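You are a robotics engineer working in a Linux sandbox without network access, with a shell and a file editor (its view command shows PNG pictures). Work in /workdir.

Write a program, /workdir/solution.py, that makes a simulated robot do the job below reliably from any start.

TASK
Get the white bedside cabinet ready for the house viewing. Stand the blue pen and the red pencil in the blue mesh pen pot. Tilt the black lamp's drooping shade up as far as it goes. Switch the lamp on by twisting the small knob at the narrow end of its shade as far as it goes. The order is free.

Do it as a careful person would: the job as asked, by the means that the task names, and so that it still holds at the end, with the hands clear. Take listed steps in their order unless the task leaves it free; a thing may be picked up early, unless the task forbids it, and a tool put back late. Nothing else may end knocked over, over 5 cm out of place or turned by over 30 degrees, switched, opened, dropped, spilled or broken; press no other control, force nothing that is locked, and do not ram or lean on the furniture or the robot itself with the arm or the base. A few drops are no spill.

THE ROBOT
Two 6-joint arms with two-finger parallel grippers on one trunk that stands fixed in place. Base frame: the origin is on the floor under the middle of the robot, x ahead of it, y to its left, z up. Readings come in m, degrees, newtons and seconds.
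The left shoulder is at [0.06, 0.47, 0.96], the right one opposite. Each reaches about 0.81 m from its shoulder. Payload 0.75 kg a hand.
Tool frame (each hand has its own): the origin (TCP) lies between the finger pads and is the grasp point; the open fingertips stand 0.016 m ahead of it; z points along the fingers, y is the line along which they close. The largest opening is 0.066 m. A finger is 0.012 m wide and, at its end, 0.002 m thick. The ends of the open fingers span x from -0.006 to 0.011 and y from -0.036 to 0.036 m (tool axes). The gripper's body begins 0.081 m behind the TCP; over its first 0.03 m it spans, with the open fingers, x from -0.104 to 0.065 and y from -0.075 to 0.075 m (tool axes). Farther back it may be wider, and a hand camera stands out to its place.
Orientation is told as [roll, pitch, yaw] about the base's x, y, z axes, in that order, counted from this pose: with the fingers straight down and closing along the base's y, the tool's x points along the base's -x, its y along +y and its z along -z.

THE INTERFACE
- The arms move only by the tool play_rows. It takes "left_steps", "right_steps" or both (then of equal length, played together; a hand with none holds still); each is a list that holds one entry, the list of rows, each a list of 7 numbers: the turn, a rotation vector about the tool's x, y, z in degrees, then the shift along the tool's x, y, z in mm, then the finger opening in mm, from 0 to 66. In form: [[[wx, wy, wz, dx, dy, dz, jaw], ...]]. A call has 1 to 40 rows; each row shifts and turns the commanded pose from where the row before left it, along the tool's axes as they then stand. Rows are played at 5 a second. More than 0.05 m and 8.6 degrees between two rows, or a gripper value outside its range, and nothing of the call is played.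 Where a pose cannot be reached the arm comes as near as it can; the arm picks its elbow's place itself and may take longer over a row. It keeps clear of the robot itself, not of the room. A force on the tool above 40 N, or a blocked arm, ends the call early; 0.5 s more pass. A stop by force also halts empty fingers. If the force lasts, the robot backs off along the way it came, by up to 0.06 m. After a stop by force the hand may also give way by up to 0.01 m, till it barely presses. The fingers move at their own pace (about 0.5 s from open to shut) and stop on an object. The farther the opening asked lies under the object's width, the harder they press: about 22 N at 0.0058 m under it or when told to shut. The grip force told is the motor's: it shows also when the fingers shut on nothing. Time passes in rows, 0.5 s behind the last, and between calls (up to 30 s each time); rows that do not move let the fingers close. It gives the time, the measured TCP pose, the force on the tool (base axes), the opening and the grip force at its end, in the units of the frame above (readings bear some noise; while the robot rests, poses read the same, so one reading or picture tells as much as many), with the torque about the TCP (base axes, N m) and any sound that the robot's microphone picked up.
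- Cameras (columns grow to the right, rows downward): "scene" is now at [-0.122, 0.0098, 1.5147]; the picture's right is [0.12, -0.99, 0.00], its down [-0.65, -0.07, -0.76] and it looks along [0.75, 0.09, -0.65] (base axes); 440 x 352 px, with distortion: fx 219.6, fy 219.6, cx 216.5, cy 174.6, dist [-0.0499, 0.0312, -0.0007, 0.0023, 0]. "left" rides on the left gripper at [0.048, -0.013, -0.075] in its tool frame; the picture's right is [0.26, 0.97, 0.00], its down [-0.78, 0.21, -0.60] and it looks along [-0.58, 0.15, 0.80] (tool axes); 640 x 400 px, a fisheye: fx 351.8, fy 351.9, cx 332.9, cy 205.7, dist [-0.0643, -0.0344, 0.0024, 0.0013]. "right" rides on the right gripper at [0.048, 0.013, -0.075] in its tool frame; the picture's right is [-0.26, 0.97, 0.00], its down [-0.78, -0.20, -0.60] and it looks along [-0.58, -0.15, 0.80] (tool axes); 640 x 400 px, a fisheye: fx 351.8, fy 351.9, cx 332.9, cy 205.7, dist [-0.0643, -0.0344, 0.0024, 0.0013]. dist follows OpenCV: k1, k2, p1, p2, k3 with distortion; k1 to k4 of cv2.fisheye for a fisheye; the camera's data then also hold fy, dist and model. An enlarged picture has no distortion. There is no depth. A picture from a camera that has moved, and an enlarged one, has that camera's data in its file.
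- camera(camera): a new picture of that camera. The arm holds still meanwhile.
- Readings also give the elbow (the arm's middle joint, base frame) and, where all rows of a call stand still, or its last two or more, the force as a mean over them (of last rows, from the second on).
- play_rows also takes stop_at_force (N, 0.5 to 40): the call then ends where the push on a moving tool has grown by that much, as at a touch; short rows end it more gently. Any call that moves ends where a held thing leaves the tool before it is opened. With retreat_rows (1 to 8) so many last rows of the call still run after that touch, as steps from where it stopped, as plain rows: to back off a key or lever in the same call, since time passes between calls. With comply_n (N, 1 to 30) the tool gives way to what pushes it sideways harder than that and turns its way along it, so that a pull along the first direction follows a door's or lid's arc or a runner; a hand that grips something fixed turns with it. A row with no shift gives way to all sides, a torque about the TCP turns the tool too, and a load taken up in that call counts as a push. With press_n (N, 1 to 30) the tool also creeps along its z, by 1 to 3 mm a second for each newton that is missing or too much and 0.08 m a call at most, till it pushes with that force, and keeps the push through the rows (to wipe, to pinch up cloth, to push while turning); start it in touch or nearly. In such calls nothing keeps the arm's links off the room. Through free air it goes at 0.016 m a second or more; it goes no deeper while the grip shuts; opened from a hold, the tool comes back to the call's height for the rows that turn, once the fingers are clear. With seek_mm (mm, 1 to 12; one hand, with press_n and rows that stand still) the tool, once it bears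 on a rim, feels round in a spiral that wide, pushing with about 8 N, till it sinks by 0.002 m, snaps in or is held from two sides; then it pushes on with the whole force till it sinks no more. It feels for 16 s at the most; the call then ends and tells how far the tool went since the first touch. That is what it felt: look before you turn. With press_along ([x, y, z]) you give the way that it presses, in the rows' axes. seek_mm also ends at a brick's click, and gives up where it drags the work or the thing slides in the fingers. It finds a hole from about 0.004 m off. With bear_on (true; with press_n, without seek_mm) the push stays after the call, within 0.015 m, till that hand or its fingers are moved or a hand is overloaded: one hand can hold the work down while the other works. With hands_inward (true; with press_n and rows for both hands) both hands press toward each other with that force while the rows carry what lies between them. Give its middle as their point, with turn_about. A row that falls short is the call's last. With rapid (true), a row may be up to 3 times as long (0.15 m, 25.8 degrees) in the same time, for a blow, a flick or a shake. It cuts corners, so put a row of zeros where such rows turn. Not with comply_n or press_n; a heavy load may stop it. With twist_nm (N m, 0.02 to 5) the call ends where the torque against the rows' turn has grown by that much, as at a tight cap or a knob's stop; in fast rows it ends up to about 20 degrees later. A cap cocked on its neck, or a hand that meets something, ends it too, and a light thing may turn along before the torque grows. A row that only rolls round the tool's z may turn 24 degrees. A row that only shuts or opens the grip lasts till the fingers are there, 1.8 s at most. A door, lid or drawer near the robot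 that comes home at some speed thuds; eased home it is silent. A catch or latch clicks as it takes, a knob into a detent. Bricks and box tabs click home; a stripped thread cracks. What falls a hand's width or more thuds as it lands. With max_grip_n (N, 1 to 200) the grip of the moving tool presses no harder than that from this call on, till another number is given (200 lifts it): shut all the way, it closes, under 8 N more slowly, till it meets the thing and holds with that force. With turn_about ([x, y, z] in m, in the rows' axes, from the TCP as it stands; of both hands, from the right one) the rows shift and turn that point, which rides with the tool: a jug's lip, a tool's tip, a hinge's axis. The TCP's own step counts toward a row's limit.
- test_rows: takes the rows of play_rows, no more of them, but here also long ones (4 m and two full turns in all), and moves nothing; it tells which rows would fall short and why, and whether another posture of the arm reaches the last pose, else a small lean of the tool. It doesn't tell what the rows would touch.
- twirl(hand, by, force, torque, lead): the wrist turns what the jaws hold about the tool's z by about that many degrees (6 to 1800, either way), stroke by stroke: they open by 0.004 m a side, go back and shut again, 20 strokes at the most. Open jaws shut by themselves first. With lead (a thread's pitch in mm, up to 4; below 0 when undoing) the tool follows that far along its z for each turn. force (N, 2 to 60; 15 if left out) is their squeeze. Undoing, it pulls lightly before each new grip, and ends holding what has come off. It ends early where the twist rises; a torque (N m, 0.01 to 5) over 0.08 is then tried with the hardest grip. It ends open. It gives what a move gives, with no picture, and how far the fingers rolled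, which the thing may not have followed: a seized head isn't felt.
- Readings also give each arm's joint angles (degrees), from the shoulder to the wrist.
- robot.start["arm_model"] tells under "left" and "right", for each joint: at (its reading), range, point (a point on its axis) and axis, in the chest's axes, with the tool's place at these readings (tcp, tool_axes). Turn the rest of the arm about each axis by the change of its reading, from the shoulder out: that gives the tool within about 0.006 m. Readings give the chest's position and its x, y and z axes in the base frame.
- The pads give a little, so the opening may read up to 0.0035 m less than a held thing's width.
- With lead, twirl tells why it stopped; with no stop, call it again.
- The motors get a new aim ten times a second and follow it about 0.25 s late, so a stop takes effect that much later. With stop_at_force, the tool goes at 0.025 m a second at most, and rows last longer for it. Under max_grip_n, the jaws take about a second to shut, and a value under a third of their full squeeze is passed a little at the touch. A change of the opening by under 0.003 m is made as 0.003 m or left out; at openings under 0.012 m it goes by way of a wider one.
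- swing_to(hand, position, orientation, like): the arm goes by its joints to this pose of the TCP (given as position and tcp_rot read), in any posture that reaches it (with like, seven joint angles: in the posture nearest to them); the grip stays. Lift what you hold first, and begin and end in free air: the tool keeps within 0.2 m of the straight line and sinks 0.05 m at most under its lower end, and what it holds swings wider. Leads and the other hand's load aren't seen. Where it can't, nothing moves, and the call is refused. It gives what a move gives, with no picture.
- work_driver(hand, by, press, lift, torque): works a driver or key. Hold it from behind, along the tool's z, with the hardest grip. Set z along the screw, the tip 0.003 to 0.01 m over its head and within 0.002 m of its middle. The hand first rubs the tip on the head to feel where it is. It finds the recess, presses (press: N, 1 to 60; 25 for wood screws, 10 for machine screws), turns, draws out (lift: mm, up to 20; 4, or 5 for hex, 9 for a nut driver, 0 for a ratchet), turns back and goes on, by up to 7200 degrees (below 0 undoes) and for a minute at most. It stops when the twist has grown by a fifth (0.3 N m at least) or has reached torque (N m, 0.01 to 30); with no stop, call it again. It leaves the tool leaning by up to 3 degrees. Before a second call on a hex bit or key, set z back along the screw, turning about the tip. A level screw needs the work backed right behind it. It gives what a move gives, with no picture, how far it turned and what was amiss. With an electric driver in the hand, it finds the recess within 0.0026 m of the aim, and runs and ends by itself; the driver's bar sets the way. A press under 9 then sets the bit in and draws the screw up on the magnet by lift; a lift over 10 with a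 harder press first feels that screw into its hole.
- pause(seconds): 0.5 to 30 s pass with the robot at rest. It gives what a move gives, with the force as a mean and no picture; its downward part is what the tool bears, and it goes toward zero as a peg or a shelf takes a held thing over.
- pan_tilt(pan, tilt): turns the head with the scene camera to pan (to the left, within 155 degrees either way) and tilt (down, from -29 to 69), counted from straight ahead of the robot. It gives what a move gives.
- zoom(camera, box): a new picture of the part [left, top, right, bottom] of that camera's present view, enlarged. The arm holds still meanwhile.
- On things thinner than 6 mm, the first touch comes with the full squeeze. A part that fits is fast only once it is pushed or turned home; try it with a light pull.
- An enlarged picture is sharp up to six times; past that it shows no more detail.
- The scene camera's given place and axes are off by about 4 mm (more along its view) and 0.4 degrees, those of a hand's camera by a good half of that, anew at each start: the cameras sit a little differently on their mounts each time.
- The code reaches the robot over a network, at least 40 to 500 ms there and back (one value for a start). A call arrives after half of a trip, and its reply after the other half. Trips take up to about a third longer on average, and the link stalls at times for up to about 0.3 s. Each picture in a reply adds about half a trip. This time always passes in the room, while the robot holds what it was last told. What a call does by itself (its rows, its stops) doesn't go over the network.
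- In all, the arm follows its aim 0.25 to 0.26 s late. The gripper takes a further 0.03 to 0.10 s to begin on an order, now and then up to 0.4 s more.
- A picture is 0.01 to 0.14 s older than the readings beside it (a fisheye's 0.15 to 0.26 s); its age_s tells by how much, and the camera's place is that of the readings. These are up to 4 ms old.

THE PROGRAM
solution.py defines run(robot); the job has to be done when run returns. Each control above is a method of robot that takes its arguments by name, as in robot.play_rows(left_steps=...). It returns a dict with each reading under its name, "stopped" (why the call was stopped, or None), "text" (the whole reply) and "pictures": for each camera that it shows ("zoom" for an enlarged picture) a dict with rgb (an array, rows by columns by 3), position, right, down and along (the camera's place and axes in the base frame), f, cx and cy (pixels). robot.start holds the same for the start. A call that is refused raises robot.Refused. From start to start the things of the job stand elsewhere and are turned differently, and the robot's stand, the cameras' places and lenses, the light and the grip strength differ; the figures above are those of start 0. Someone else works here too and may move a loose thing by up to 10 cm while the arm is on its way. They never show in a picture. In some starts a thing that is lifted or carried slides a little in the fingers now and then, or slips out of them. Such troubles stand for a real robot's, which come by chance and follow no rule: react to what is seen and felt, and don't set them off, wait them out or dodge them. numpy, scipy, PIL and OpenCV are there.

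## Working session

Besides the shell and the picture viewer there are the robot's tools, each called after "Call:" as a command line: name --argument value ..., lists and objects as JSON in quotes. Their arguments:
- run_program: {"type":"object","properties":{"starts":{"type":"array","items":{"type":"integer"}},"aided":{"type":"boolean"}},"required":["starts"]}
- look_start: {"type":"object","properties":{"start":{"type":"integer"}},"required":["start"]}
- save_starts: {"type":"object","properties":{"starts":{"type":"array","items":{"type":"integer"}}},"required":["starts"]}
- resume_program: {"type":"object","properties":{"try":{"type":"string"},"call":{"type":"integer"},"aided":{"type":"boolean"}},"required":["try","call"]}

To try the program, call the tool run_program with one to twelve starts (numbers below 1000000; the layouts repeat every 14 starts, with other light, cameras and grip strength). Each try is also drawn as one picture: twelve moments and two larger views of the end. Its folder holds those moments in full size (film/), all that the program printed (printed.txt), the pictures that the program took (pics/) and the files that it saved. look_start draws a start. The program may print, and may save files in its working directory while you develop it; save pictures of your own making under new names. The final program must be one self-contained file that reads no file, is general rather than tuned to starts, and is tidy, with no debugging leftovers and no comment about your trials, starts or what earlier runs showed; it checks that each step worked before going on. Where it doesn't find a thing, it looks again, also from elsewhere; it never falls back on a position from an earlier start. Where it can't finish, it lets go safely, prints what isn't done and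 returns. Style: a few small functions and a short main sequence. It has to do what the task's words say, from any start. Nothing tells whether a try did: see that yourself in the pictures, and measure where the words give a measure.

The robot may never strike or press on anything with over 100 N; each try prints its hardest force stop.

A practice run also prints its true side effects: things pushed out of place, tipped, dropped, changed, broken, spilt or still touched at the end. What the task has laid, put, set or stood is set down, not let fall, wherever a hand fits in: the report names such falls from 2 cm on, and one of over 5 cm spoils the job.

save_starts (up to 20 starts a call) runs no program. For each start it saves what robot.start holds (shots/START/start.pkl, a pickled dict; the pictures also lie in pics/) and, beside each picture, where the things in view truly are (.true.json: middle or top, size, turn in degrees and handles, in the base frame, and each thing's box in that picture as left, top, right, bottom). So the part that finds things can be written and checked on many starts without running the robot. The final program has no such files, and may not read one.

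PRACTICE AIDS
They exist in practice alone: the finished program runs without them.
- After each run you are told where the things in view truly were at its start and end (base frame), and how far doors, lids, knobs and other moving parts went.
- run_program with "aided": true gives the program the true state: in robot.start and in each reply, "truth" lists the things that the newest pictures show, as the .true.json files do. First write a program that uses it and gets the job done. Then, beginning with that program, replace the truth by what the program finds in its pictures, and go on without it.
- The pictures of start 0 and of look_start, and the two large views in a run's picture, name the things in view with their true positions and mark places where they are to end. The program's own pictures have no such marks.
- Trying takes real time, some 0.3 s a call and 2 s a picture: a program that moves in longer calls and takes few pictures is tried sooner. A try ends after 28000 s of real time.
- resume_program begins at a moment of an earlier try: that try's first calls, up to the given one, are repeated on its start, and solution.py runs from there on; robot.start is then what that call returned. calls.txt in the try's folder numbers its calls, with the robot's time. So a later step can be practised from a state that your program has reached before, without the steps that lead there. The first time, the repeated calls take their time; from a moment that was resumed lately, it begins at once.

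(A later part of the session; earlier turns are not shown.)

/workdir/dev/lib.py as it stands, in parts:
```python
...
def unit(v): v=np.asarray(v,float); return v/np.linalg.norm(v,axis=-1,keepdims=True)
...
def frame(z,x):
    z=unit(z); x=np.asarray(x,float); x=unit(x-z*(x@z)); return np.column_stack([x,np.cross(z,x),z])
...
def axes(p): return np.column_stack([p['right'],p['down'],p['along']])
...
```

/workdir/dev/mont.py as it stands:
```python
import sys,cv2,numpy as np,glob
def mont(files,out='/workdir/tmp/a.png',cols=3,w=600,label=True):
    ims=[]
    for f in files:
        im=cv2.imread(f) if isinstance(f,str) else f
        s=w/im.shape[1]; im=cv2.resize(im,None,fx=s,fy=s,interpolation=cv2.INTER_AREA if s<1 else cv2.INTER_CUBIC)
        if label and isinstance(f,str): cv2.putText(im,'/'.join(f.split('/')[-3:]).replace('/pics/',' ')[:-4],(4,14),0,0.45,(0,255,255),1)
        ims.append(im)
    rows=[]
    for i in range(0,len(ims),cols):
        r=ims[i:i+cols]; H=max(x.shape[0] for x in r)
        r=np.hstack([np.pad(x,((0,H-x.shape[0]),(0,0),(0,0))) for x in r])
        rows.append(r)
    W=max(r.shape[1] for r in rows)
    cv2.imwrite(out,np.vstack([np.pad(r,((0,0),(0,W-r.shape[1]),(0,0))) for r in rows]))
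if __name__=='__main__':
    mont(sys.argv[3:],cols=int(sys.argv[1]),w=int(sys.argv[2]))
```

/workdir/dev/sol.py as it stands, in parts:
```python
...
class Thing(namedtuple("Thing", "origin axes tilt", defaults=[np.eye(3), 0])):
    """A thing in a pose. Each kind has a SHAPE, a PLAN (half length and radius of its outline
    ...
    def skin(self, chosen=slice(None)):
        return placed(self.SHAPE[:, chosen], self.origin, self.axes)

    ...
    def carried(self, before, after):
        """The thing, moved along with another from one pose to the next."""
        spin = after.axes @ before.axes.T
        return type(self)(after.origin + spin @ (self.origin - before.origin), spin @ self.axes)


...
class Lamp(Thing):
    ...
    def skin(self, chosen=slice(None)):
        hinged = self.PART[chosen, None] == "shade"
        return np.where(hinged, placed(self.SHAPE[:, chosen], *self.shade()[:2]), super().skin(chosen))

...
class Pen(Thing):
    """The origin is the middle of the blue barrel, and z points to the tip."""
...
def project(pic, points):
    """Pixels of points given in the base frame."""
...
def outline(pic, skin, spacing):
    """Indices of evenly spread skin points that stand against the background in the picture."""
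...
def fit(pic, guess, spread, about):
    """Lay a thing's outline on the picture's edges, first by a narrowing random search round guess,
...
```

Call:
run_program --starts '[5,0,3]' --aided true

```text
start 5: the program crashed; ended at 144 s after 65 calls; force stops 0; side effects: none; picture: runs/016_start5/film.png
truly, at the start (base frame, m): pen middle [0.34, 0.121, 0.725], turned 119.0 degrees; pen pot middle [0.408, 0.267, 0.769], turned 179.0 degrees; pencil middle [0.557, 0.085, 0.724], turned 108.0 degrees; lamp shade middle [0.447, -0.001, 0.986], turned to -28.0 degrees (shut -30.0, open 35.0); lamp switch middle [0.454, -0.053, 1.063], turned to -0.0 degrees (shut 0.0, open 90.0); desk lamp middle [0.46, -0.095, 0.871], turned -82.0 degrees
truly, at the end (base frame, m): pen middle [0.378, 0.038, 0.725], turned 119.0 degrees; pen pot middle [0.408, 0.267, 0.769], turned 179.0 degrees; pencil middle [0.557, 0.085, 0.724], turned 108.0 degrees; lamp shade middle [0.461, 0.002, 1.047], turned to 34.9 degrees (shut -30.0, open 35.0); lamp switch middle [0.466, -0.09, 1.036], turned to 0.0 degrees (shut 0.0, open 90.0); desk lamp middle [0.466, -0.094, 0.871], turned -87.0 degrees; cabinet left door middle [0.308, 0.165, 0.43], turned to 0.0 degrees (shut 0.0, open 105.0); tide pools book cover middle [0.452, 0.048, 0.445], turned to -0.0 degrees (shut 0.0, open 180.0); book middle [0.45, 0.048, 0.436], turned -90.0 degrees; cabinet right door middle [0.308, -0.072, 0.43], turned to 0.0 degrees (shut 0.0, open 105.0)
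truly, parts that move: lamp shade turns from -30 (shut) to 35 (open) degrees: -28 at the start, -28.3 to 35 on the way, 34.9 at the end; lamp switch turns from 0 (shut) to 90 (open) degrees: -0 at the start, -0 to -0 on the way, 0 at the end; cabinet left door turns from 0 (shut) to 105 (open) degrees: 0 at the start, 0 to 0 on the way, 0 at the end; tide pools book cover turns from 0 (shut) to 180 (open) degrees: -0 at the start, -0 to -0 on the way, -0 at the end; cabinet right door turns from 0 (shut) to 105 (open) degrees: 0 at the start, 0 to 0 on the way, 0 at the end
 [0.09] joints [[42, 6, 117, 45, 30, -83]]
128.3 r travel:469<look_at:502 [ 0.3001 -0.1586  0.9414] lag [0.6 1.8 1.4] [ 0.4 -0.2 -0.1] F [1.2, -0.9, 5.3] o 0.066 q [42, -5, 129, 44, 30, -83]  
129.5 r move:447<travel:470 [ 0.3004 -0.1582  0.9413] lag [0.3 1.4 1.5] [ 0.2 -0.1 -0.1] F [1.3, -1.1, 7.1] o 0.066 q [42, -5, 129, 45, 30, -83]  
131.1 l grip:474<pick_up:619 [0.2609 0.4212 1.129 ] lag [-0.9 -1.2  1. ] [ 0.8 -0.3 -0. ] F [2.4, -1.9, 2.1] o 0.0656 q [13, -27, 103, 1, 104, 13]  
  CHOOSE (-1, 76, 0) cost 1.7 gaps [0.041 0.032 0.018] joints [[-49, 30, 111, -6, 25, 17], [-49, 36, 110, -7, 21, 17], [-50, 41, 108, -9, 17, 19]]
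136.6 l travel:469<pick_up:622 [0.2927 0.1987 0.8318] lag [ 0.1 -4.  -2.2] [ 0.1 -0.1 -0.2] F [-7.9, 9.4, 4.6] o 0.0656 q [48, 9, 128, 6, 29, -18]  
137.8 l move:447<travel:470 [0.293  0.1976 0.8317] lag [-0.2 -2.9 -2.1] [ 0.1  0.1 -0.1] F [-6.2, 9.2, 4.0] o 0.0656 q [48, 9, 128, 6, 29, -18]  
  FIT 10 Pen share 0.90 at [0.3646 0.0828 0.7084] moved mm [ 16.8 -15.6 -15.4] rot [-0.9 -0.8  1.6] z [-0.519  0.854 -0.02 ]
141.5 l move:447<pick_up:624 [0.3188 0.1566 0.7807] lag [ 2.5 -2.6 -2.2] [-0. -0. -0.] F [-7.9, 10.0, 4.9] o 0.0656 q [49, 23, 119, 6, 22, -15]  
     T pen [0.361, 0.076, 0.725] None 119.0 0
142.7 l move:447<pick_up:624 [0.3216 0.1533 0.7784] lag [ 2.2 -1.9 -2. ] [-0.1  0.1  0. ] F [-8.5, 11.3, 5.4] o 0.0656 q [49, 24, 119, 6, 22, -15]  
     T pen [0.378, 0.038, 0.725] None 119.0 0
  FIT 11 Pen share 0.30 at [0.3766 0.0487 0.7365] moved mm [ 12.  -34.1  28.1] rot [-5.  -2.2  0.5] z [-0.524  0.844 -0.114]
  FAILED: the left hand does not see the pen where it was
Traceback (most recent call last):
  File "solution.py", line 761, in run
    held=pick_up(left,stick)
  File "solution.py", line 625, in pick_up
    seen = arm.sight(seen, 0.5)
  File "solution.py", line 513, in sight
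    require(share > least, f"the {self.hand} hand does not see the {type(thing).__name__.lower()} where it was")
    ~~~~~~~^^^^^^^^^^^^^^^^^^^^^^^^^^^^^^^^^^^^^^^^^^^^^^^^^^^^^^^^^^^^^^^^^^^^^^^^^^^^^^^^^^^^^^^^^^^^^^^^^^^^^
  File "solution.py", line 750, in require
    _req(c,why)
    ~~~~^^^^^^^
  File "solution.py", line 29, in require
    raise Failed(complaint)
<run_path>.Failed: the left hand does not see the pen where it was

start 0: the program crashed; ended at 148 s after 68 calls; force stops 1, the hardest at 40 N; side effects: none; picture: runs/016_start0/film.png
truly, at the start (base frame, m): pen middle [0.35, 0.306, 0.725], turned -23.0 degrees; pen pot middle [0.538, 0.269, 0.769], turned 44.0 degrees; pencil middle [0.438, 0.101, 0.724], turned -16.0 degrees; lamp shade middle [0.447, -0.001, 0.986], turned to -28.0 degrees (shut -30.0, open 35.0)
truly, at the end (base frame, m): pen middle [0.35, 0.306, 0.725], turned -23.0 degrees; pen pot middle [0.538, 0.269, 0.769], turned 44.0 degrees; pencil middle [0.438, 0.101, 0.724], turned -16.0 degrees; lamp shade middle [0.473, 0.003, 1.047], turned to 34.9 degrees (shut -30.0, open 35.0); lamp switch middle [0.469, -0.089, 1.036], turned to 0.0 degrees (shut 0.0, open 90.0); desk lamp middle [0.469, -0.092, 0.871], turned -92.0 degrees; cabinet left door middle [0.308, 0.165, 0.43], turned to 0.0 degrees (shut 0.0, open 105.0); tide pools book cover middle [0.452, 0.048, 0.445], turned to -0.0 degrees (shut 0.0, open 180.0); book middle [0.45, 0.048, 0.436], turned -90.0 degrees
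truly, parts that move: lamp shade turns from -30 (shut) to 35 (open) degrees: -28 at the start, -28.4 to 35 on the way, 34.9 at the end; lamp switch turns from 0 (shut) to 90 (open) degrees: -0 at the start, -0 to -0 on the way, 0 at the end; tide pools book cover turns from 0 (shut) to 180 (open) degrees: -0 at the start, -0 to -0 on the way, -0 at the end; cabinet left door turns from 0 (shut) to 105 (open) degrees: 0 at the start, 0 to 0 on the way, 0 at the end
 moved mm [ 16.6  -8.  -27.2] rot [-2.8 -7.9 -7.4] z [ 0.872 -0.468  0.143]
140.9 l move:447<pick_up:624 [0.3088 0.3215 0.7647] lag [ 0.5  6.4 -3. ] [ 1.   0.  -0.1] F [-4.9, 2.4, 4.9] o 0.066 q [38, 14, 149, -115, 12, 123]  
142.2 l move:447<pick_up:624 [0.3121 0.3261 0.7635] lag [-2.2  8.2 -4.7] [1.5 0.4 0.4] F [1.1, -1.5, 3.9] o 0.066 q [37, 15, 150, -119, 12, 126]  
  FIT 11 Pen share 0.84 at [0.3597 0.3106 0.7011] moved mm [ 5.3 -4.5  4.6] rot [-1.2 -2.2 -0.6] z [ 0.861 -0.473  0.186]
144.8 l grip:474<pick_up:626 [0.3113 0.3274 0.7623] lag [-1.4  6.9 -3.5] [1.2 0.2 0.4] F [1.5, -0.7, 3.1] o 0.044 q [37, 15, 150, -118, 12, 125]  
146.7 l move:447<pick_up:628 [0.3339 0.3162 0.7416] lag [ 4.2  4.1 -3.2] [ 0.5 -0.4  0.6] F [-12.6, 7.4, 17.7] o 0.0435 q [36, 22, 146, -140, 15, 144]  
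148.3 l move:447<pick_up:628 [0.3342 0.3162 0.7416] lag [ 8.2  8.2 -6.4] [ 0.7 -0.7  1.9] F [-2.9, -1.1, 6.0] o 0.0439 q [35, 22, 145, -140, 15, 144] stopped in row 1 (left hand): the force on the tool passed its limit at 40 N (the readings are from after the stop); the commanded pose is now the mea 
  FAILED: stopped in row 1 (left hand): the force on the tool passed its limit at 40 N (the readings are from after the stop); the commanded pose is now the measured one
Traceback (most recent call last):
  File "solution.py", line 761, in run
    held=pick_up(left,stick)
  File "solution.py", line 628, in pick_up
    arm.move(position + 0.028 * Z, axes, within=0.003)
    ~~~~~~~~^^^^^^^^^^^^^^^^^^^^^^^^^^^^^^^^^^^^^^^^^^
  File "solution.py", line 447, in move
    self.follow([(position + lead, turn(twist, 1) @ axes)], step=0.01)
    ~~~~~~~~~~~^^^^^^^^^^^^^^^^^^^^^^^^^^^^^^^^^^^^^^^^^^^^^^^^^^^^^^^
  File "solution.py", line 441, in follow
    return self.play(rows, **how)
           ~~~~~~~~~^^^^^^^^^^^^^
  File "solution.py", line 429, in play
    require(not reply["stopped"], reply["stopped"])
    ~~~~~~~^^^^^^^^^^^^^^^^^^^^^^^^^^^^^^^^^^^^^^^^
  File "solution.py", line 750, in require
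    _req(c,why)
    ~~~~^^^^^^^
  File "solution.py", line 29, in require
    raise Failed(complaint)
<run_path>.Failed: stopped in row 1 (left hand): the force on the tool passed its limit at 40 N (the readings are from after the stop); the commanded pose is now the measured one

start 3: the program crashed; ended at 131 s after 74 calls; force stops 0; side effects: none; picture: runs/016_start3/film.png
truly, at the start (base frame, m): pen middle [0.314, 0.139, 0.725], turned 37.0 degrees; pen pot middle [0.398, 0.305, 0.769], turned -179.0 degrees; pencil middle [0.535, 0.112, 0.724], turned -65.0 degrees; lamp shade middle [0.447, -0.001, 0.986], turned to -28.0 degrees (shut -30.0, open 35.0); lamp switch middle [0.454, -0.053, 1.063], turned to -0.0 degrees (shut 0.0, open 90.0); desk lamp middle [0.46, -0.095, 0.871], turned -82.0 degrees
truly, at the end (base frame, m): pen middle [0.314, 0.15, 0.725], turned 48.0 degrees; pen pot middle [0.398, 0.305, 0.769], turned -179.0 degrees; pencil middle [0.535, 0.112, 0.724], turned -65.0 degrees; lamp shade middle [0.467, 0.005, 1.047], turned to 34.9 degrees (shut -30.0, open 35.0); lamp switch middle [0.47, -0.087, 1.036], turned to 0.0 degrees (shut 0.0, open 90.0); desk lamp middle [0.471, -0.091, 0.871], turned -88.0 degrees; cabinet left door middle [0.308, 0.165, 0.43], turned to 0.0 degrees (shut 0.0, open 105.0); tide pools book cover middle [0.452, 0.048, 0.445], turned to -0.0 degrees (shut 0.0, open 180.0); book middle [0.45, 0.048, 0.436], turned -90.0 degrees; cabinet right door middle [0.308, -0.072, 0.43], turned to 0.0 degrees (shut 0.0, open 105.0)
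truly, parts that move: lamp shade turns from -30 (shut) to 35 (open) degrees: -28 at the start, -28.3 to 35 on the way, 34.9 at the end; lamp switch turns from 0 (shut) to 90 (open) degrees: -0 at the start, -0 to -0 on the way, 0 at the end; cabinet left door turns from 0 (shut) to 105 (open) degrees: 0 at the start, 0 to 0 on the way, 0 at the end; tide pools book cover turns from 0 (shut) to 180 (open) degrees: -0 at the start, -0 to -0 on the way, -0 at the end; cabinet right door turns from 0 (shut) to 105 (open) degrees: 0 at the start, 0 to 0 on the way, 0 at the end
k_up:633 [0.3398 0.1564 0.7398] lag [-1.6  1.9  3.6] [0.5 0.6 0.3] F [2.0, -1.7, 9.1] o 0.0232 q [42, 38, 101, 19, 45, -116]  
   TOUCH Pen (-1, 76, 0) [-0.8 -0.   8.8]
124.8 l grip:474<pick_up:636 [0.3401 0.1562 0.7398] lag [-0.3  0.2  0. ] [ 0.1  0.1 -0. ] F [-5.4, 4.3, 6.7] o 0.0082 q [42, 38, 101, 19, 45, -116]  
     T pen [0.315, 0.138, 0.726] None 35.0 10
125.6 l relax:484<pick_up:637 [0.3401 0.1562 0.7398] lag [0. 0. 0.] [0. 0. 0.] F [-1.4, 2.4, 7.8] o 0.0082 q [42, 38, 101, 19, 45, -116]  
127.2 l move:447<pick_up:641 [0.3352 0.1608 0.7615] lag [ 4.9 -4.6 18.3] [-1.5 -1.6  0. ] F [9.7, -9.0, -10.0] o 0.0082 q [42, 35, 101, 18, 50, -114]  
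     T pen [0.31, 0.143, 0.747] None 36.0 8
  CHOOSE (-90,) cost 8.1 gaps [0.059 0.027 0.015] joints [[4, 19, 109, -73, 81, -53], [4, 24, 111, -74, 79, -45], [2, 39, 113, -74, 66, -32]]
131.0 l travel:469<put_in_pot:687 [0.3377 0.1697 0.7719] lag [ 57.4 132.9 217. ] [ -42.5 -106.7 -116.3] F [-3.1, 1.3, 0.1] o 0.0 q [39, 35, 100, 22, 55, -97] stopped in row 6 (left hand): the held thing left the tool; the commanded pose is now the measured one 
     T pen [0.314, 0.15, 0.725] None 48.0 18
  FAILED: stopped in row 6 (left hand): the held thing left the tool; the commanded pose is now the measured one
Traceback (most recent call last):
  File "solution.py", line 762, in run
    put_in_pot(room,left,right,held)
    ~~~~~~~~~~^^^^^^^^^^^^^^^^^^^^^^
  File "solution.py", line 687, in put_in_pot
    left.travel(*potting_pose(room.pot, held, 0.15, yaw))
    ~~~~~~~~~~~^^^^^^^^^^^^^^^^^^^^^^^^^^^^^^^^^^^^^^^^^^
  File "solution.py", line 469, in travel
    self.follow(zip((line + waves @ tries[0])[1:], turns[1:]), step=0.03)
    ~~~~~~~~~~~^^^^^^^^^^^^^^^^^^^^^^^^^^^^^^^^^^^^^^^^^^^^^^^^^^^^^^^^^^
  File "solution.py", line 441, in follow
    return self.play(rows, **how)
           ~~~~~~~~~^^^^^^^^^^^^^
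  File "solution.py", line 429, in play
    require(not reply["stopped"], reply["stopped"])
    ~~~~~~~^^^^^^^^^^^^^^^^^^^^^^^^^^^^^^^^^^^^^^^^
  File "solution.py", line 750, in require
    _req(c,why)
    ~~~~^^^^^^^
  File "solution.py", line 29, in require
    raise Failed(complaint)
<run_path>.Failed: stopped in row 6 (left hand): the held thing left the tool; the commanded pose is now the measured one
```

```bash
cd /workdir/dev; cat > fits.py <<'EOF'
import sol,pickle,glob,numpy as np
from sol import *
np.set_printoptions(precision=3,suppress=True,linewidth=200)
def load(f):
    d=pickle.load(open(f,'rb')); K=getattr(sol,d['kind'])
    d['guess']=K(*d['guess']); d['result']=K(*d['result']); d['about']=Thing(*d['about']); return d
def handpose(pic,hand):
    s=1 if hand=='right' else -1
    C=np.column_stack([[-.26*s,.97,0],[-.78,-.205*s,-.6],[-.58,-.15*s,.8]]); U,_,V=np.linalg.svd(C); C=U@V
    A=np.column_stack([pic['right'],pic['down'],pic['along']])@C.T
    return Thing(pic['position']-A@[.048,.013*s,-.075],A)
def hand_of(d):
    return min(('left','right'),key=lambda h:np.linalg.norm(handpose(d['pic'],h).origin-np.mean([f[:4].mean(0) for f in d['pic']['fingers']],0)))
def overlay(pic,ls):
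    im=pic['rgb'][:,:,::-1].copy()
    for l,col in zip(ls,[(0,255,0),(0,200,255)]):
        s=l.skin()
        for u,v in project(pic,s[0,outline(pic,s,.004)]):
            if abs(u)<3000 and abs(v)<3000: cv2.circle(im,(int(u+.5),int(v+.5)),1 if col[1]==255 else 0,col,-1)
    return im
EOF
cat > t11.py <<'EOF'
from fits import *
for run in sorted(glob.glob('../runs/01[56]_*')):
    ref=None
    for f in sorted(glob.glob(run+'/fit*.pkl')):
        d=load(f)
        if d['kind']!='Lamp': continue
        if 'fingers' not in d['pic']: ref=d['result']; continue
        h=hand_of(d); H=handpose(d['pic'],h); T=H.carried(d['result'],ref)
        print(f[8:],h,'share %.2f'%d['share'],'true-read: tool mm',((T.origin-H.origin)@H.axes*1000).round(1),'base',((T.origin-H.origin)*1000).round(1),'rot tool',(Rotation.from_matrix(H.axes.T@T.axes).as_rotvec(degrees=True)).round(1))
EOF
python3 t11.py; grep -h "FIT.*Pen" ../runs/016_*/printed.txt | cut -c1-150; python3 mont.py 3 520 ../runs/016_start0/fit{09,10,11}.png ../runs/016_start3/fit{10,11,12}.png
```

```text
015_start5/fit03.pkl right share 0.86 true-read: tool mm [  4.1 -18.3  -7.8] base [ 17.2 -10.8  -0.9] rot tool [-0.  -6.1  2.1]
015_start5/fit04.pkl right share 0.84 true-read: tool mm [  2.7 -18.1  -6.6] base [17.2 -9.   1.5] rot tool [-0.8 -4.9  2.5]
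015_start5/fit05.pkl left share 0.98 true-read: tool mm [ 7.  -3.2  1.2] base [ 0.2 -6.1 -4.9] rot tool [ 1.5 -2.5  2.8]
015_start5/fit07.pkl right share 0.82 true-read: tool mm [-19.8  -7.  -19.3] base [ 20.1 -19.2   6.4] rot tool [-1.7 -5.   0.3]
015_start5/fit08.pkl right share 0.85 true-read: tool mm [-18.3  -8.  -18.5] base [ 20.1 -17.2   6.6] rot tool [-2.1 -4.4  1. ]
015_start5/fit09.pkl right share 0.88 true-read: tool mm [-17.5  -8.2 -18.4] base [ 19.5 -17.2   6.1] rot tool [-2.5 -3.6  1.5]
016_start0/fit03.pkl right share 0.83 true-read: tool mm [ 12.  -17.3   1.6] base [ 17.   -3.7 -12.1] rot tool [ 3.8 -1.1  2.4]
016_start0/fit04.pkl right share 0.68 true-read: tool mm [  9.9 -18.6   1.5] base [18.6 -2.3 -9.7] rot tool [ 2.7 -0.6  2.3]
016_start0/fit05.pkl left share 0.94 true-read: tool mm [8.3 7.7 0.1] base [ -0.5   3.  -10.9] rot tool [-0.7  0.6 -1.1]
016_start3/fit03.pkl right share 0.78 true-read: tool mm [ 9.9 -3.9 13.4] base [  4.7   8.1 -14.3] rot tool [-2.2 -0.2  0.1]
016_start3/fit04.pkl left share 0.80 true-read: tool mm [ 6.1 -6.3 16.4] base [  4.4  11.3 -14.2] rot tool [-2.7  0.6 -0.1]
016_start3/fit05.pkl left share 0.92 true-read: tool mm [ 3.  -2.5 -2.6] base [-3.  -3.3 -1.4] rot tool [ 4.7  0.9 -1.1]
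016_start5/fit03.pkl right share 0.82 true-read: tool mm [  3.  -18.2  -8.8] base [ 16.9 -11.4   0.4] rot tool [ 0.2 -5.7  2.1]
016_start5/fit04.pkl right share 0.79 true-read: tool mm [  2.8 -18.5  -5.4] base [17.7 -8.   0.6] rot tool [-0.9 -5.2  2.5]
016_start5/fit05.pkl left share 0.93 true-read: tool mm [ 2.9 -2.5 -1.1] base [-1.5 -3.4 -1.3] rot tool [ 2.4 -0.3  2.2]
  FIT 09 Pen share 0.58 at [0.3377 0.3231 0.7238] moved mm [-0.3 -0.9 -0.2] rot [0.  0.  3.3] z [-0.935  0.354  0.001]
  FIT 10 Pen share 0.78 at [0.3543 0.3151 0.6965] moved mm [ 16.6  -8.  -27.2] rot [-2.8 -7.9 -7.4] z [ 0.872 -0.468  0.143]
  FIT 11 Pen share 0.84 at [0.3597 0.3106 0.7011] moved mm [ 5.3 -4.5  4.6] rot [-1.2 -2.2 -0.6] z [ 0.861 -0.473  0.186]
  FIT 09 Pen share 0.82 at [0.3068 0.1335 0.7238] moved mm [-1.2 -0.5 -0.2] rot [-0.1  0.1 -0.4] z [ 0.813  0.582 -0.002]
  FIT 10 Pen share 0.88 at [0.2808 0.112  0.7144] moved mm [-26.1 -21.5  -9.4] rot [-0.8  0.7 -0.2] z [ 0.815  0.579 -0.02 ]
  FIT 11 Pen share 0.91 at [0.2879 0.1181 0.7176] moved mm [7.1 6.1 3.2] rot [-0.4  0.7  0.3] z [ 0.811  0.583 -0.034]
  FIT 12 Pen share 0.89 at [0.2861 0.1168 0.7174] moved mm [-1.8 -1.3 -0.2] rot [ 1.1 -1.5  0.3] z [ 0.809  0.588 -0.   ]
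  FIT 09 Pen share 0.84 at [0.3478 0.0984 0.7238] moved mm [-0.2  0.4 -0.2] rot [ 0.   0.  -0.3] z [-0.495  0.869  0.   ]
  FIT 10 Pen share 0.90 at [0.3646 0.0828 0.7084] moved mm [ 16.8 -15.6 -15.4] rot [-0.9 -0.8  1.6] z [-0.519  0.854 -0.02 ]
  FIT 11 Pen share 0.30 at [0.3766 0.0487 0.7365] moved mm [ 12.  -34.1  28.1] rot [-5.  -2.2  0.5] z [-0.524  0.844 -0.114]
```

View /workdir/tmp/a.png

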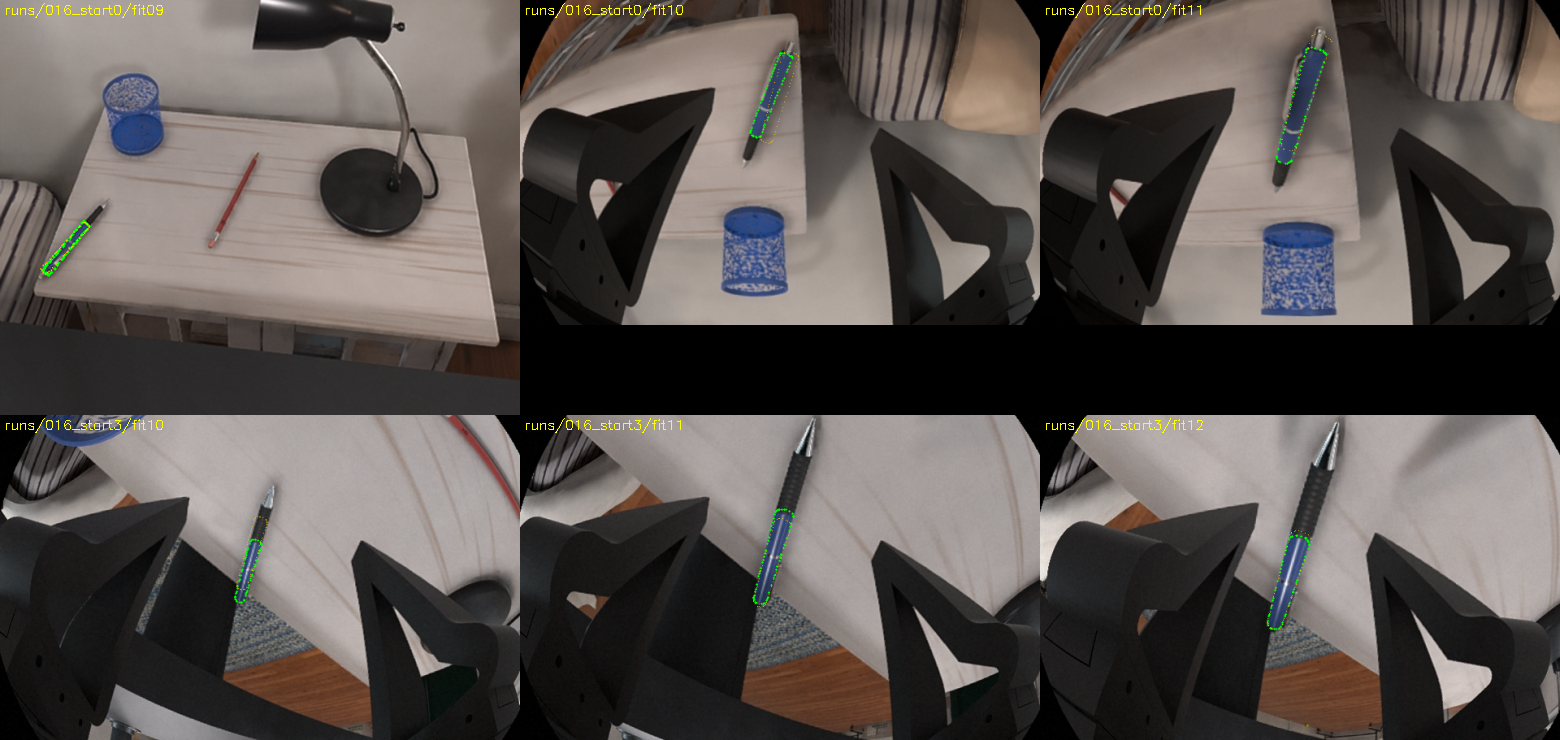

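```bash
cd /workdir/dev; cat > t12.py <<'EOF'
from fits import *
from lib import loadpic
from mont import mont
out=[]
for f in ['../runs/015_start5/fit18.pkl','../runs/015_start5/fit13.pkl','../runs/015_start5/fit12.pkl']:
    d=load(f); pic=d['pic']
    if '18' in f: mid=np.array([0.399,0.262,0.962]); st=Pen(mid-.023*d['result'].axes[:,2],d['result'].axes)
    else:
        z=np.array([np.cos(np.radians(119)),np.sin(np.radians(119)),0]); st=Pen(np.array([0.34, 0.121, 0.7255])-.023*z,frame(z,Z))
        if '13' in f: st=st.carried(d['guess'],d['result'])
    st,sh=fit(pic,st,[6,6,0,0,0,5,0],Thing(st.origin,frame(st.origin-pic['position'],Z)))
    side=unit(np.cross(st.axes[:,2],st.origin-pic['position']))
    zz,ss=np.meshgrid(np.arange(-60,105,.125)/1000,np.arange(-12,12,.125)/1000)
    px=project(pic,st.origin+zz[...,None]*st.axes[:,2]+ss[...,None]*side).astype(np.float32)
    im=cv2.remap(pic['rgb'][:,:,::-1].copy(),px[...,0],px[...,1],cv2.INTER_CUBIC)
    for zmm in range(-60,105,10): cv2.putText(im,str(zmm),((zmm+60)*8,12),0,.4,(0,255,255)); cv2.line(im,((zmm+60)*8,0),((zmm+60)*8,20),(0,255,255))
    for r in (-5,5): im[96+r*8,::4]=(0,255,0)
    out.append(im)
mont(out,cols=1,w=1320)
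EOF
python3 t12.py
```

```text
(no output)
```

View /workdir/tmp/a.png

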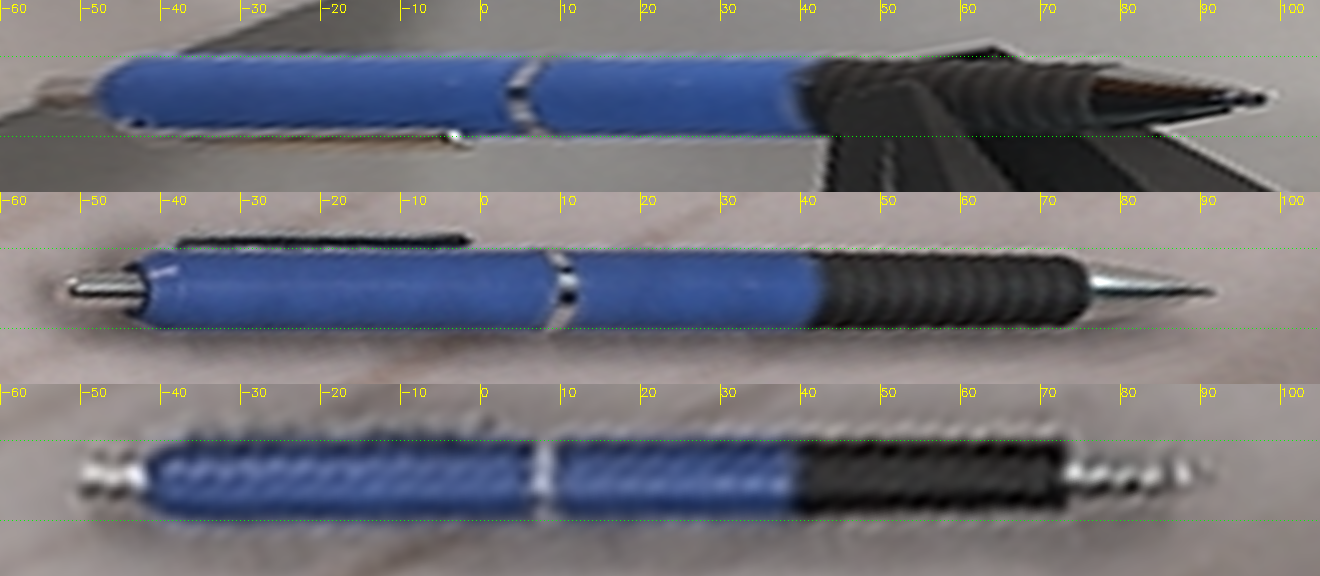

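```bash
cd /workdir/dev; cp sol.py sol_v1.py; sed -n '/^    def joints/,/^    def choose/p' sol.py; grep -n "T desk lamp\|T lamp shade\| [lr] " ../runs/016_start0/printed.txt | sed -n '18,72p' | cut -c1-130 | grep -v "^.*T lamp shade.*xx"
```

```text
    def joints(self, positions, axes):
        reach = positions - self.HAND * axes[:, :, 2] - self.shoulder
        cosine = ((reach ** 2).sum(1) - self.UPPER ** 2 - self.FORE ** 2) / (2 * self.UPPER * self.FORE)
        bend = np.arccos(np.clip(cosine, -1, 1))
        swing = np.arctan2(reach[:, 1], reach[:, 0])
        slope = (np.arctan2(np.hypot(reach[:, 0], reach[:, 1]), reach[:, 2])
                 - np.arctan2(self.FORE * np.sin(bend), self.UPPER + self.FORE * np.cos(bend)))
        forearm = Rotation.from_euler("ZY", np.column_stack([swing, slope + bend]))
        wrist = (forearm.inv() * Rotation.from_matrix(axes)).as_euler("ZYZ")
        return np.degrees(np.column_stack([swing, slope, bend, wrist]))

    def balls(self, positions, axes):
        """Centres and radii of balls that cover hand, load and forearm in each pose."""
        finger = self.FINGER + [0, self.jaw / 2000, 0, 0]
        hand = np.vstack([finger, finger * [1, -1, 1, 1], self.BODY, self.load])
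        upper = Rotation.from_euler("ZY", self.joints(positions, axes)[:, :2], degrees=True).apply(self.UPPER * Z)
        forearm = np.linspace(positions - self.HAND * axes[:, :, 2], self.shoulder + upper, 6, axis=1)
        centres = np.concatenate([positions[:, None] + hand[:, :3] @ axes.swapaxes(1, 2), forearm], axis=1)
        return centres, np.append(hand[:, 3], [0.042] * 6)

    def rate(self, positions, axes, floor=TOP):
        """For each course of poses: how awkward it is, and the least gap that each pose leaves."""
        shape, positions, axes = positions.shape[:2], positions.reshape(-1, 3), axes.reshape(-1, 3, 3)
        centres, radii = self.balls(positions, axes)
        x, y, z = np.moveaxis(centres, -1, 0)
        gaps = np.min([self.room.obstacles(self).query(centres, distance_upper_bound=0.12)[0], z - floor,
                       self.room.wall - x,
                       np.maximum(self.room.wall - 0.05 - x, y + 0.28),                 # window frame
                       np.maximum(x - 0.175, z - 0.833),                                # the robot's own deck
                       np.maximum(np.hypot(x - 0.06, np.abs(y) - 0.47) - 0.07, z - 1)], axis=0) - radii
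        joints = self.joints(positions, axes)
        strain = np.abs(joints - np.clip(joints, *self.EASY)) / np.abs(self.LIMITS - self.EASY).min(0)
        cost = ((np.maximum(0.05 - gaps, 0) / 0.025) ** 4).sum(1) + (strain ** 2).sum(1)
        cost = cost.reshape(shape).mean(1)
        joints = joints.reshape(*shape, 6)
        beyond = (joints != np.clip(joints, *self.LIMITS)).any(2).sum(1)
        return cost + 1000 * beyond, np.where(beyond[:, None], -1, gaps.min(1).reshape(shape))

    def choose(self, options, course, dislike=lambda *option: 0, floor=TOP):
28:     T desk lamp [0.459, -0.095, 0.871] None -83.0 0
29: 41.0 r press_down:478<hold_stem:543 [ 0.4564 -0.1131  0.8666] lag [0.2 0.8 1.1] [-0.3  1.7 -0.7] F [-13.8, -9.1, 15.6] o 0.008
30:     T lamp shade [0.448, 0.0, 0.986] -28.1 None None
32:     T desk lamp [0.46, -0.094, 0.871] None -83.0 0
33: 42.2 l grip:474<push_shade_up:547 [0.2599 0.4223 1.1278] lag [ 0.1 -2.3  2.2] [ 0.7 -0.5 -0.4] F [3.3, -1.6, 1.3] o 0.066 q [1
34:     T lamp shade [0.449, 0.0, 0.986] -28.1 None None
36: 50.0 l travel:469<push_shade_up:551 [ 0.3572 -0.0416  0.9084] lag [-0.6  1.7 -4.9] [ 0.3  0.1 -0.6] F [-1.2, -1.4, 4.8] o 0.06
37:     T lamp shade [0.449, 0.001, 0.986] -28.2 None None
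39:     T desk lamp [0.461, -0.093, 0.871] None -83.0 0
40: 51.4 l move:447<travel:470 [ 0.3573 -0.0421  0.9079] lag [-0.7  2.2 -4.4] [ 0.2  0.2 -0.4] F [-0.8, -0.8, 4.7] o 0.066 q [79, 
42: 55.6 l grip:474<push_shade_up:553 [ 0.3572 -0.0417  0.9045] lag [-0.6  1.8 -1. ] [ 0.2 -0.2 -0.2] F [-1.3, 2.9, 3.1] o 0.0 q [
43:     T lamp shade [0.45, 0.001, 0.986] -28.3 None None
45: 57.4 l move:447<push_shade_up:554 [ 0.3859 -0.0364  0.9073] lag [-0.3 -1.6 10.8] [-0.9 -0.5 -0.4] F [-2.7, 6.9, -2.6] o 0.0 q 
46: 58.9 l move:447<push_shade_up:554 [ 0.3861 -0.0381  0.9095] lag [-0.7 -1.6 19.4] [-1.9 -0.5 -0.3] F [3.1, -12.2, -8.4] o 0.0 q
47: 60.1 l move:447<push_shade_up:554 [ 0.3866 -0.0385  0.9166] lag [-1.7 -1.1 20.8] [-2.2 -0.4 -0.4] F [2.3, -8.9, -9.3] o 0.0 q 
48: 62.9 l move:447<push_shade_up:555 [ 0.4601 -0.05    0.9142] lag [ 4.9  3.9 -1.6] [ 0.4 -0.4  0.4] F [-9.9, 16.2, 5.2] o 0.0 q 
49:     T lamp shade [0.452, 0.002, 0.986] -28.4 None None
51:     T desk lamp [0.462, -0.092, 0.871] None -84.0 0
52: 64.2 l move:447<push_shade_up:555 [ 0.4627 -0.0495  0.9135] lag [ 7.3  7.3 -2.6] [ 0.4 -0.5  0.8] F [-11.4, 15.5, 6.7] o 0.0 q
53:     T lamp shade [0.453, 0.003, 0.986] -28.4 None None
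55:     T desk lamp [0.462, -0.091, 0.871] None -84.0 0
56: 65.5 l move:447<push_shade_up:555 [ 0.4643 -0.0489  0.9135] lag [ 8.  10.1 -3.5] [ 0.2 -0.2  1.3] F [-5.9, 3.4, 4.5] o 0.0 q [
57:     T lamp shade [0.454, 0.003, 0.986] -28.3 None None
59:     T desk lamp [0.463, -0.091, 0.871] None -85.0 0
60: 72.1 l push_shade_up:556<raise_shade:565 [0.4508 0.0417 0.9729] lag [ 1.2  3.3 27.6] [-1.8 -1.5  0.4] F [4.1, -10.3, -11.9] o 
61:     T lamp shade [0.458, 0.007, 1.043] 29.9 None None
63:     T desk lamp [0.464, -0.09, 0.871] None -86.0 0
64: 73.4 l move:447<push_shade_up:557 [0.4501 0.0441 0.9781] lag [ 1.7  2.2 29.1] [-2.3 -2.   0.1] F [1.5, -2.9, -12.6] o 0.0 q [6
65:     T lamp shade [0.458, 0.006, 1.045] 33.0 None None
67: 75.0 l move:447<push_shade_up:557 [0.4509 0.0435 0.9926] lag [ 2.6  5.  40.6] [-3.1 -2.9  0.3] F [2.5, -9.0, -17.7] o 0.0 q [6
68:     T lamp shade [0.466, 0.002, 1.049] 35.0 None None
70:     T desk lamp [0.467, -0.091, 0.872] None -89.0 1
71: 76.2 l move:447<push_shade_up:557 [0.4517 0.043  0.996 ] lag [ 2.7  8.3 37.2] [-2.5 -3.1  0.5] F [8.6, -22.2, -14.3] o 0.0 q [
72:     T lamp shade [0.468, 0.001, 1.05] 35.0 None None
74:     T desk lamp [0.468, -0.092, 0.873] None -90.0 1
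75: 77.5 l move:447<push_shade_up:557 [0.4512 0.047  0.9982] lag [ 3.3  7.6 35. ] [-2.1 -2.7  0.7] F [7.5, -22.7, -14.6] o 0.0 q [
76:     T lamp shade [0.471, 0.001, 1.05] 35.0 None None
77:     T desk lamp [0.469, -0.091, 0.872] None -91.0 1
78: 78.8 l move:447<push_shade_up:557 [0.4516 0.0489 0.9992] lag [ 3.5  5.  34. ] [-2.4 -2.5  0.8] F [0.0, -2.5, -16.2] o 0.0 q [6
79:     T lamp shade [0.472, 0.002, 1.049] 35.0 None None
81:     T desk lamp [0.47, -0.091, 0.872] None -92.0 1
82: 80.1 l move:447<push_shade_up:557 [0.4515 0.049  0.9993] lag [ 3.8  2.4 33.9] [-2.4 -2.6  0.6] F [-2.6, 3.8, -16.6] o 0.0 q [6
84: 82.4 l move:447<push_shade_up:558 [0.4515 0.0478 0.9825] lag [ 0.3  0.9 -6.8] [ 0.7  0.1 -0.2] F [-0.4, -1.5, 5.2] o 0.0 q [65
85:     T lamp shade [0.473, 0.004, 1.047] 34.9 None None
87:     T desk lamp [0.47, -0.091, 0.871] None -92.0 0
88: 85.8 l move:447<push_shade_up:559 [0.3467 0.0496 0.9829] lag [-3.1  2.  12.4] [-1.5 -0.4  0.1] F [5.0, -15.5, -5.8] o 0.0 q [7
90: 87.2 r relax:484<raise_shade:566 [ 0.4607 -0.1102  0.865 ] lag [-4.3 -2.9  1.6] [-1.  -0.5  0.7] F [11.7, 10.0, 0.7] o 0.0082 
92:     T desk lamp [0.469, -0.092, 0.871] None -92.0 0
93: 88.8 r grip:474<raise_shade:567 [ 0.4544 -0.1133  0.8575] lag [2.  0.2 9.1] [ 0.6 -0.9 -0.2] F [-2.5, 0.2, 1.1] o 0.0659 q [23
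94:     T lamp shade [0.473, 0.003, 1.047] 34.9 None None
96: 91.7 r move:447<back_off:488 [ 0.4459 -0.2     0.8623] lag [ 3.  -0.  18.7] [ 0.7 -2.1  0.1] F [12.5, 4.8, -11.5] o 0.0659 q [
97: 93.2 r move:447<back_off:488 [ 0.4473 -0.1998  0.8792] lag [ 4.6 -0.2 20.4] [ 0.8 -2.6  0.1] F [8.2, 2.7, -10.5] o 0.0659 q [1
98: 99.3 l travel:469<park:493 [0.2626 0.4196 1.1271] lag [-2.6  0.4  2.9] [ 0.5 -0.3  0.1] F [8.5, -3.2, 5.7] o 0.0 q [13, -27, 1
99:100.7 l move:447<travel:470 [0.2624 0.4199 1.1271] lag [-2.4  0.1  2.9] [ 0.7 -0.4 -0. ] F [8.0, -3.4, 4.4] o 0.0 q [13, -27, 1
101:111.4 r travel:469<park:493 [ 0.2631 -0.4212  1.1201] lag [-3.1  1.2  9.9] [ 0.2 -1.8 -0. ] F [2.7, 0.2, -6.7] o 0.0659 q [13,
```

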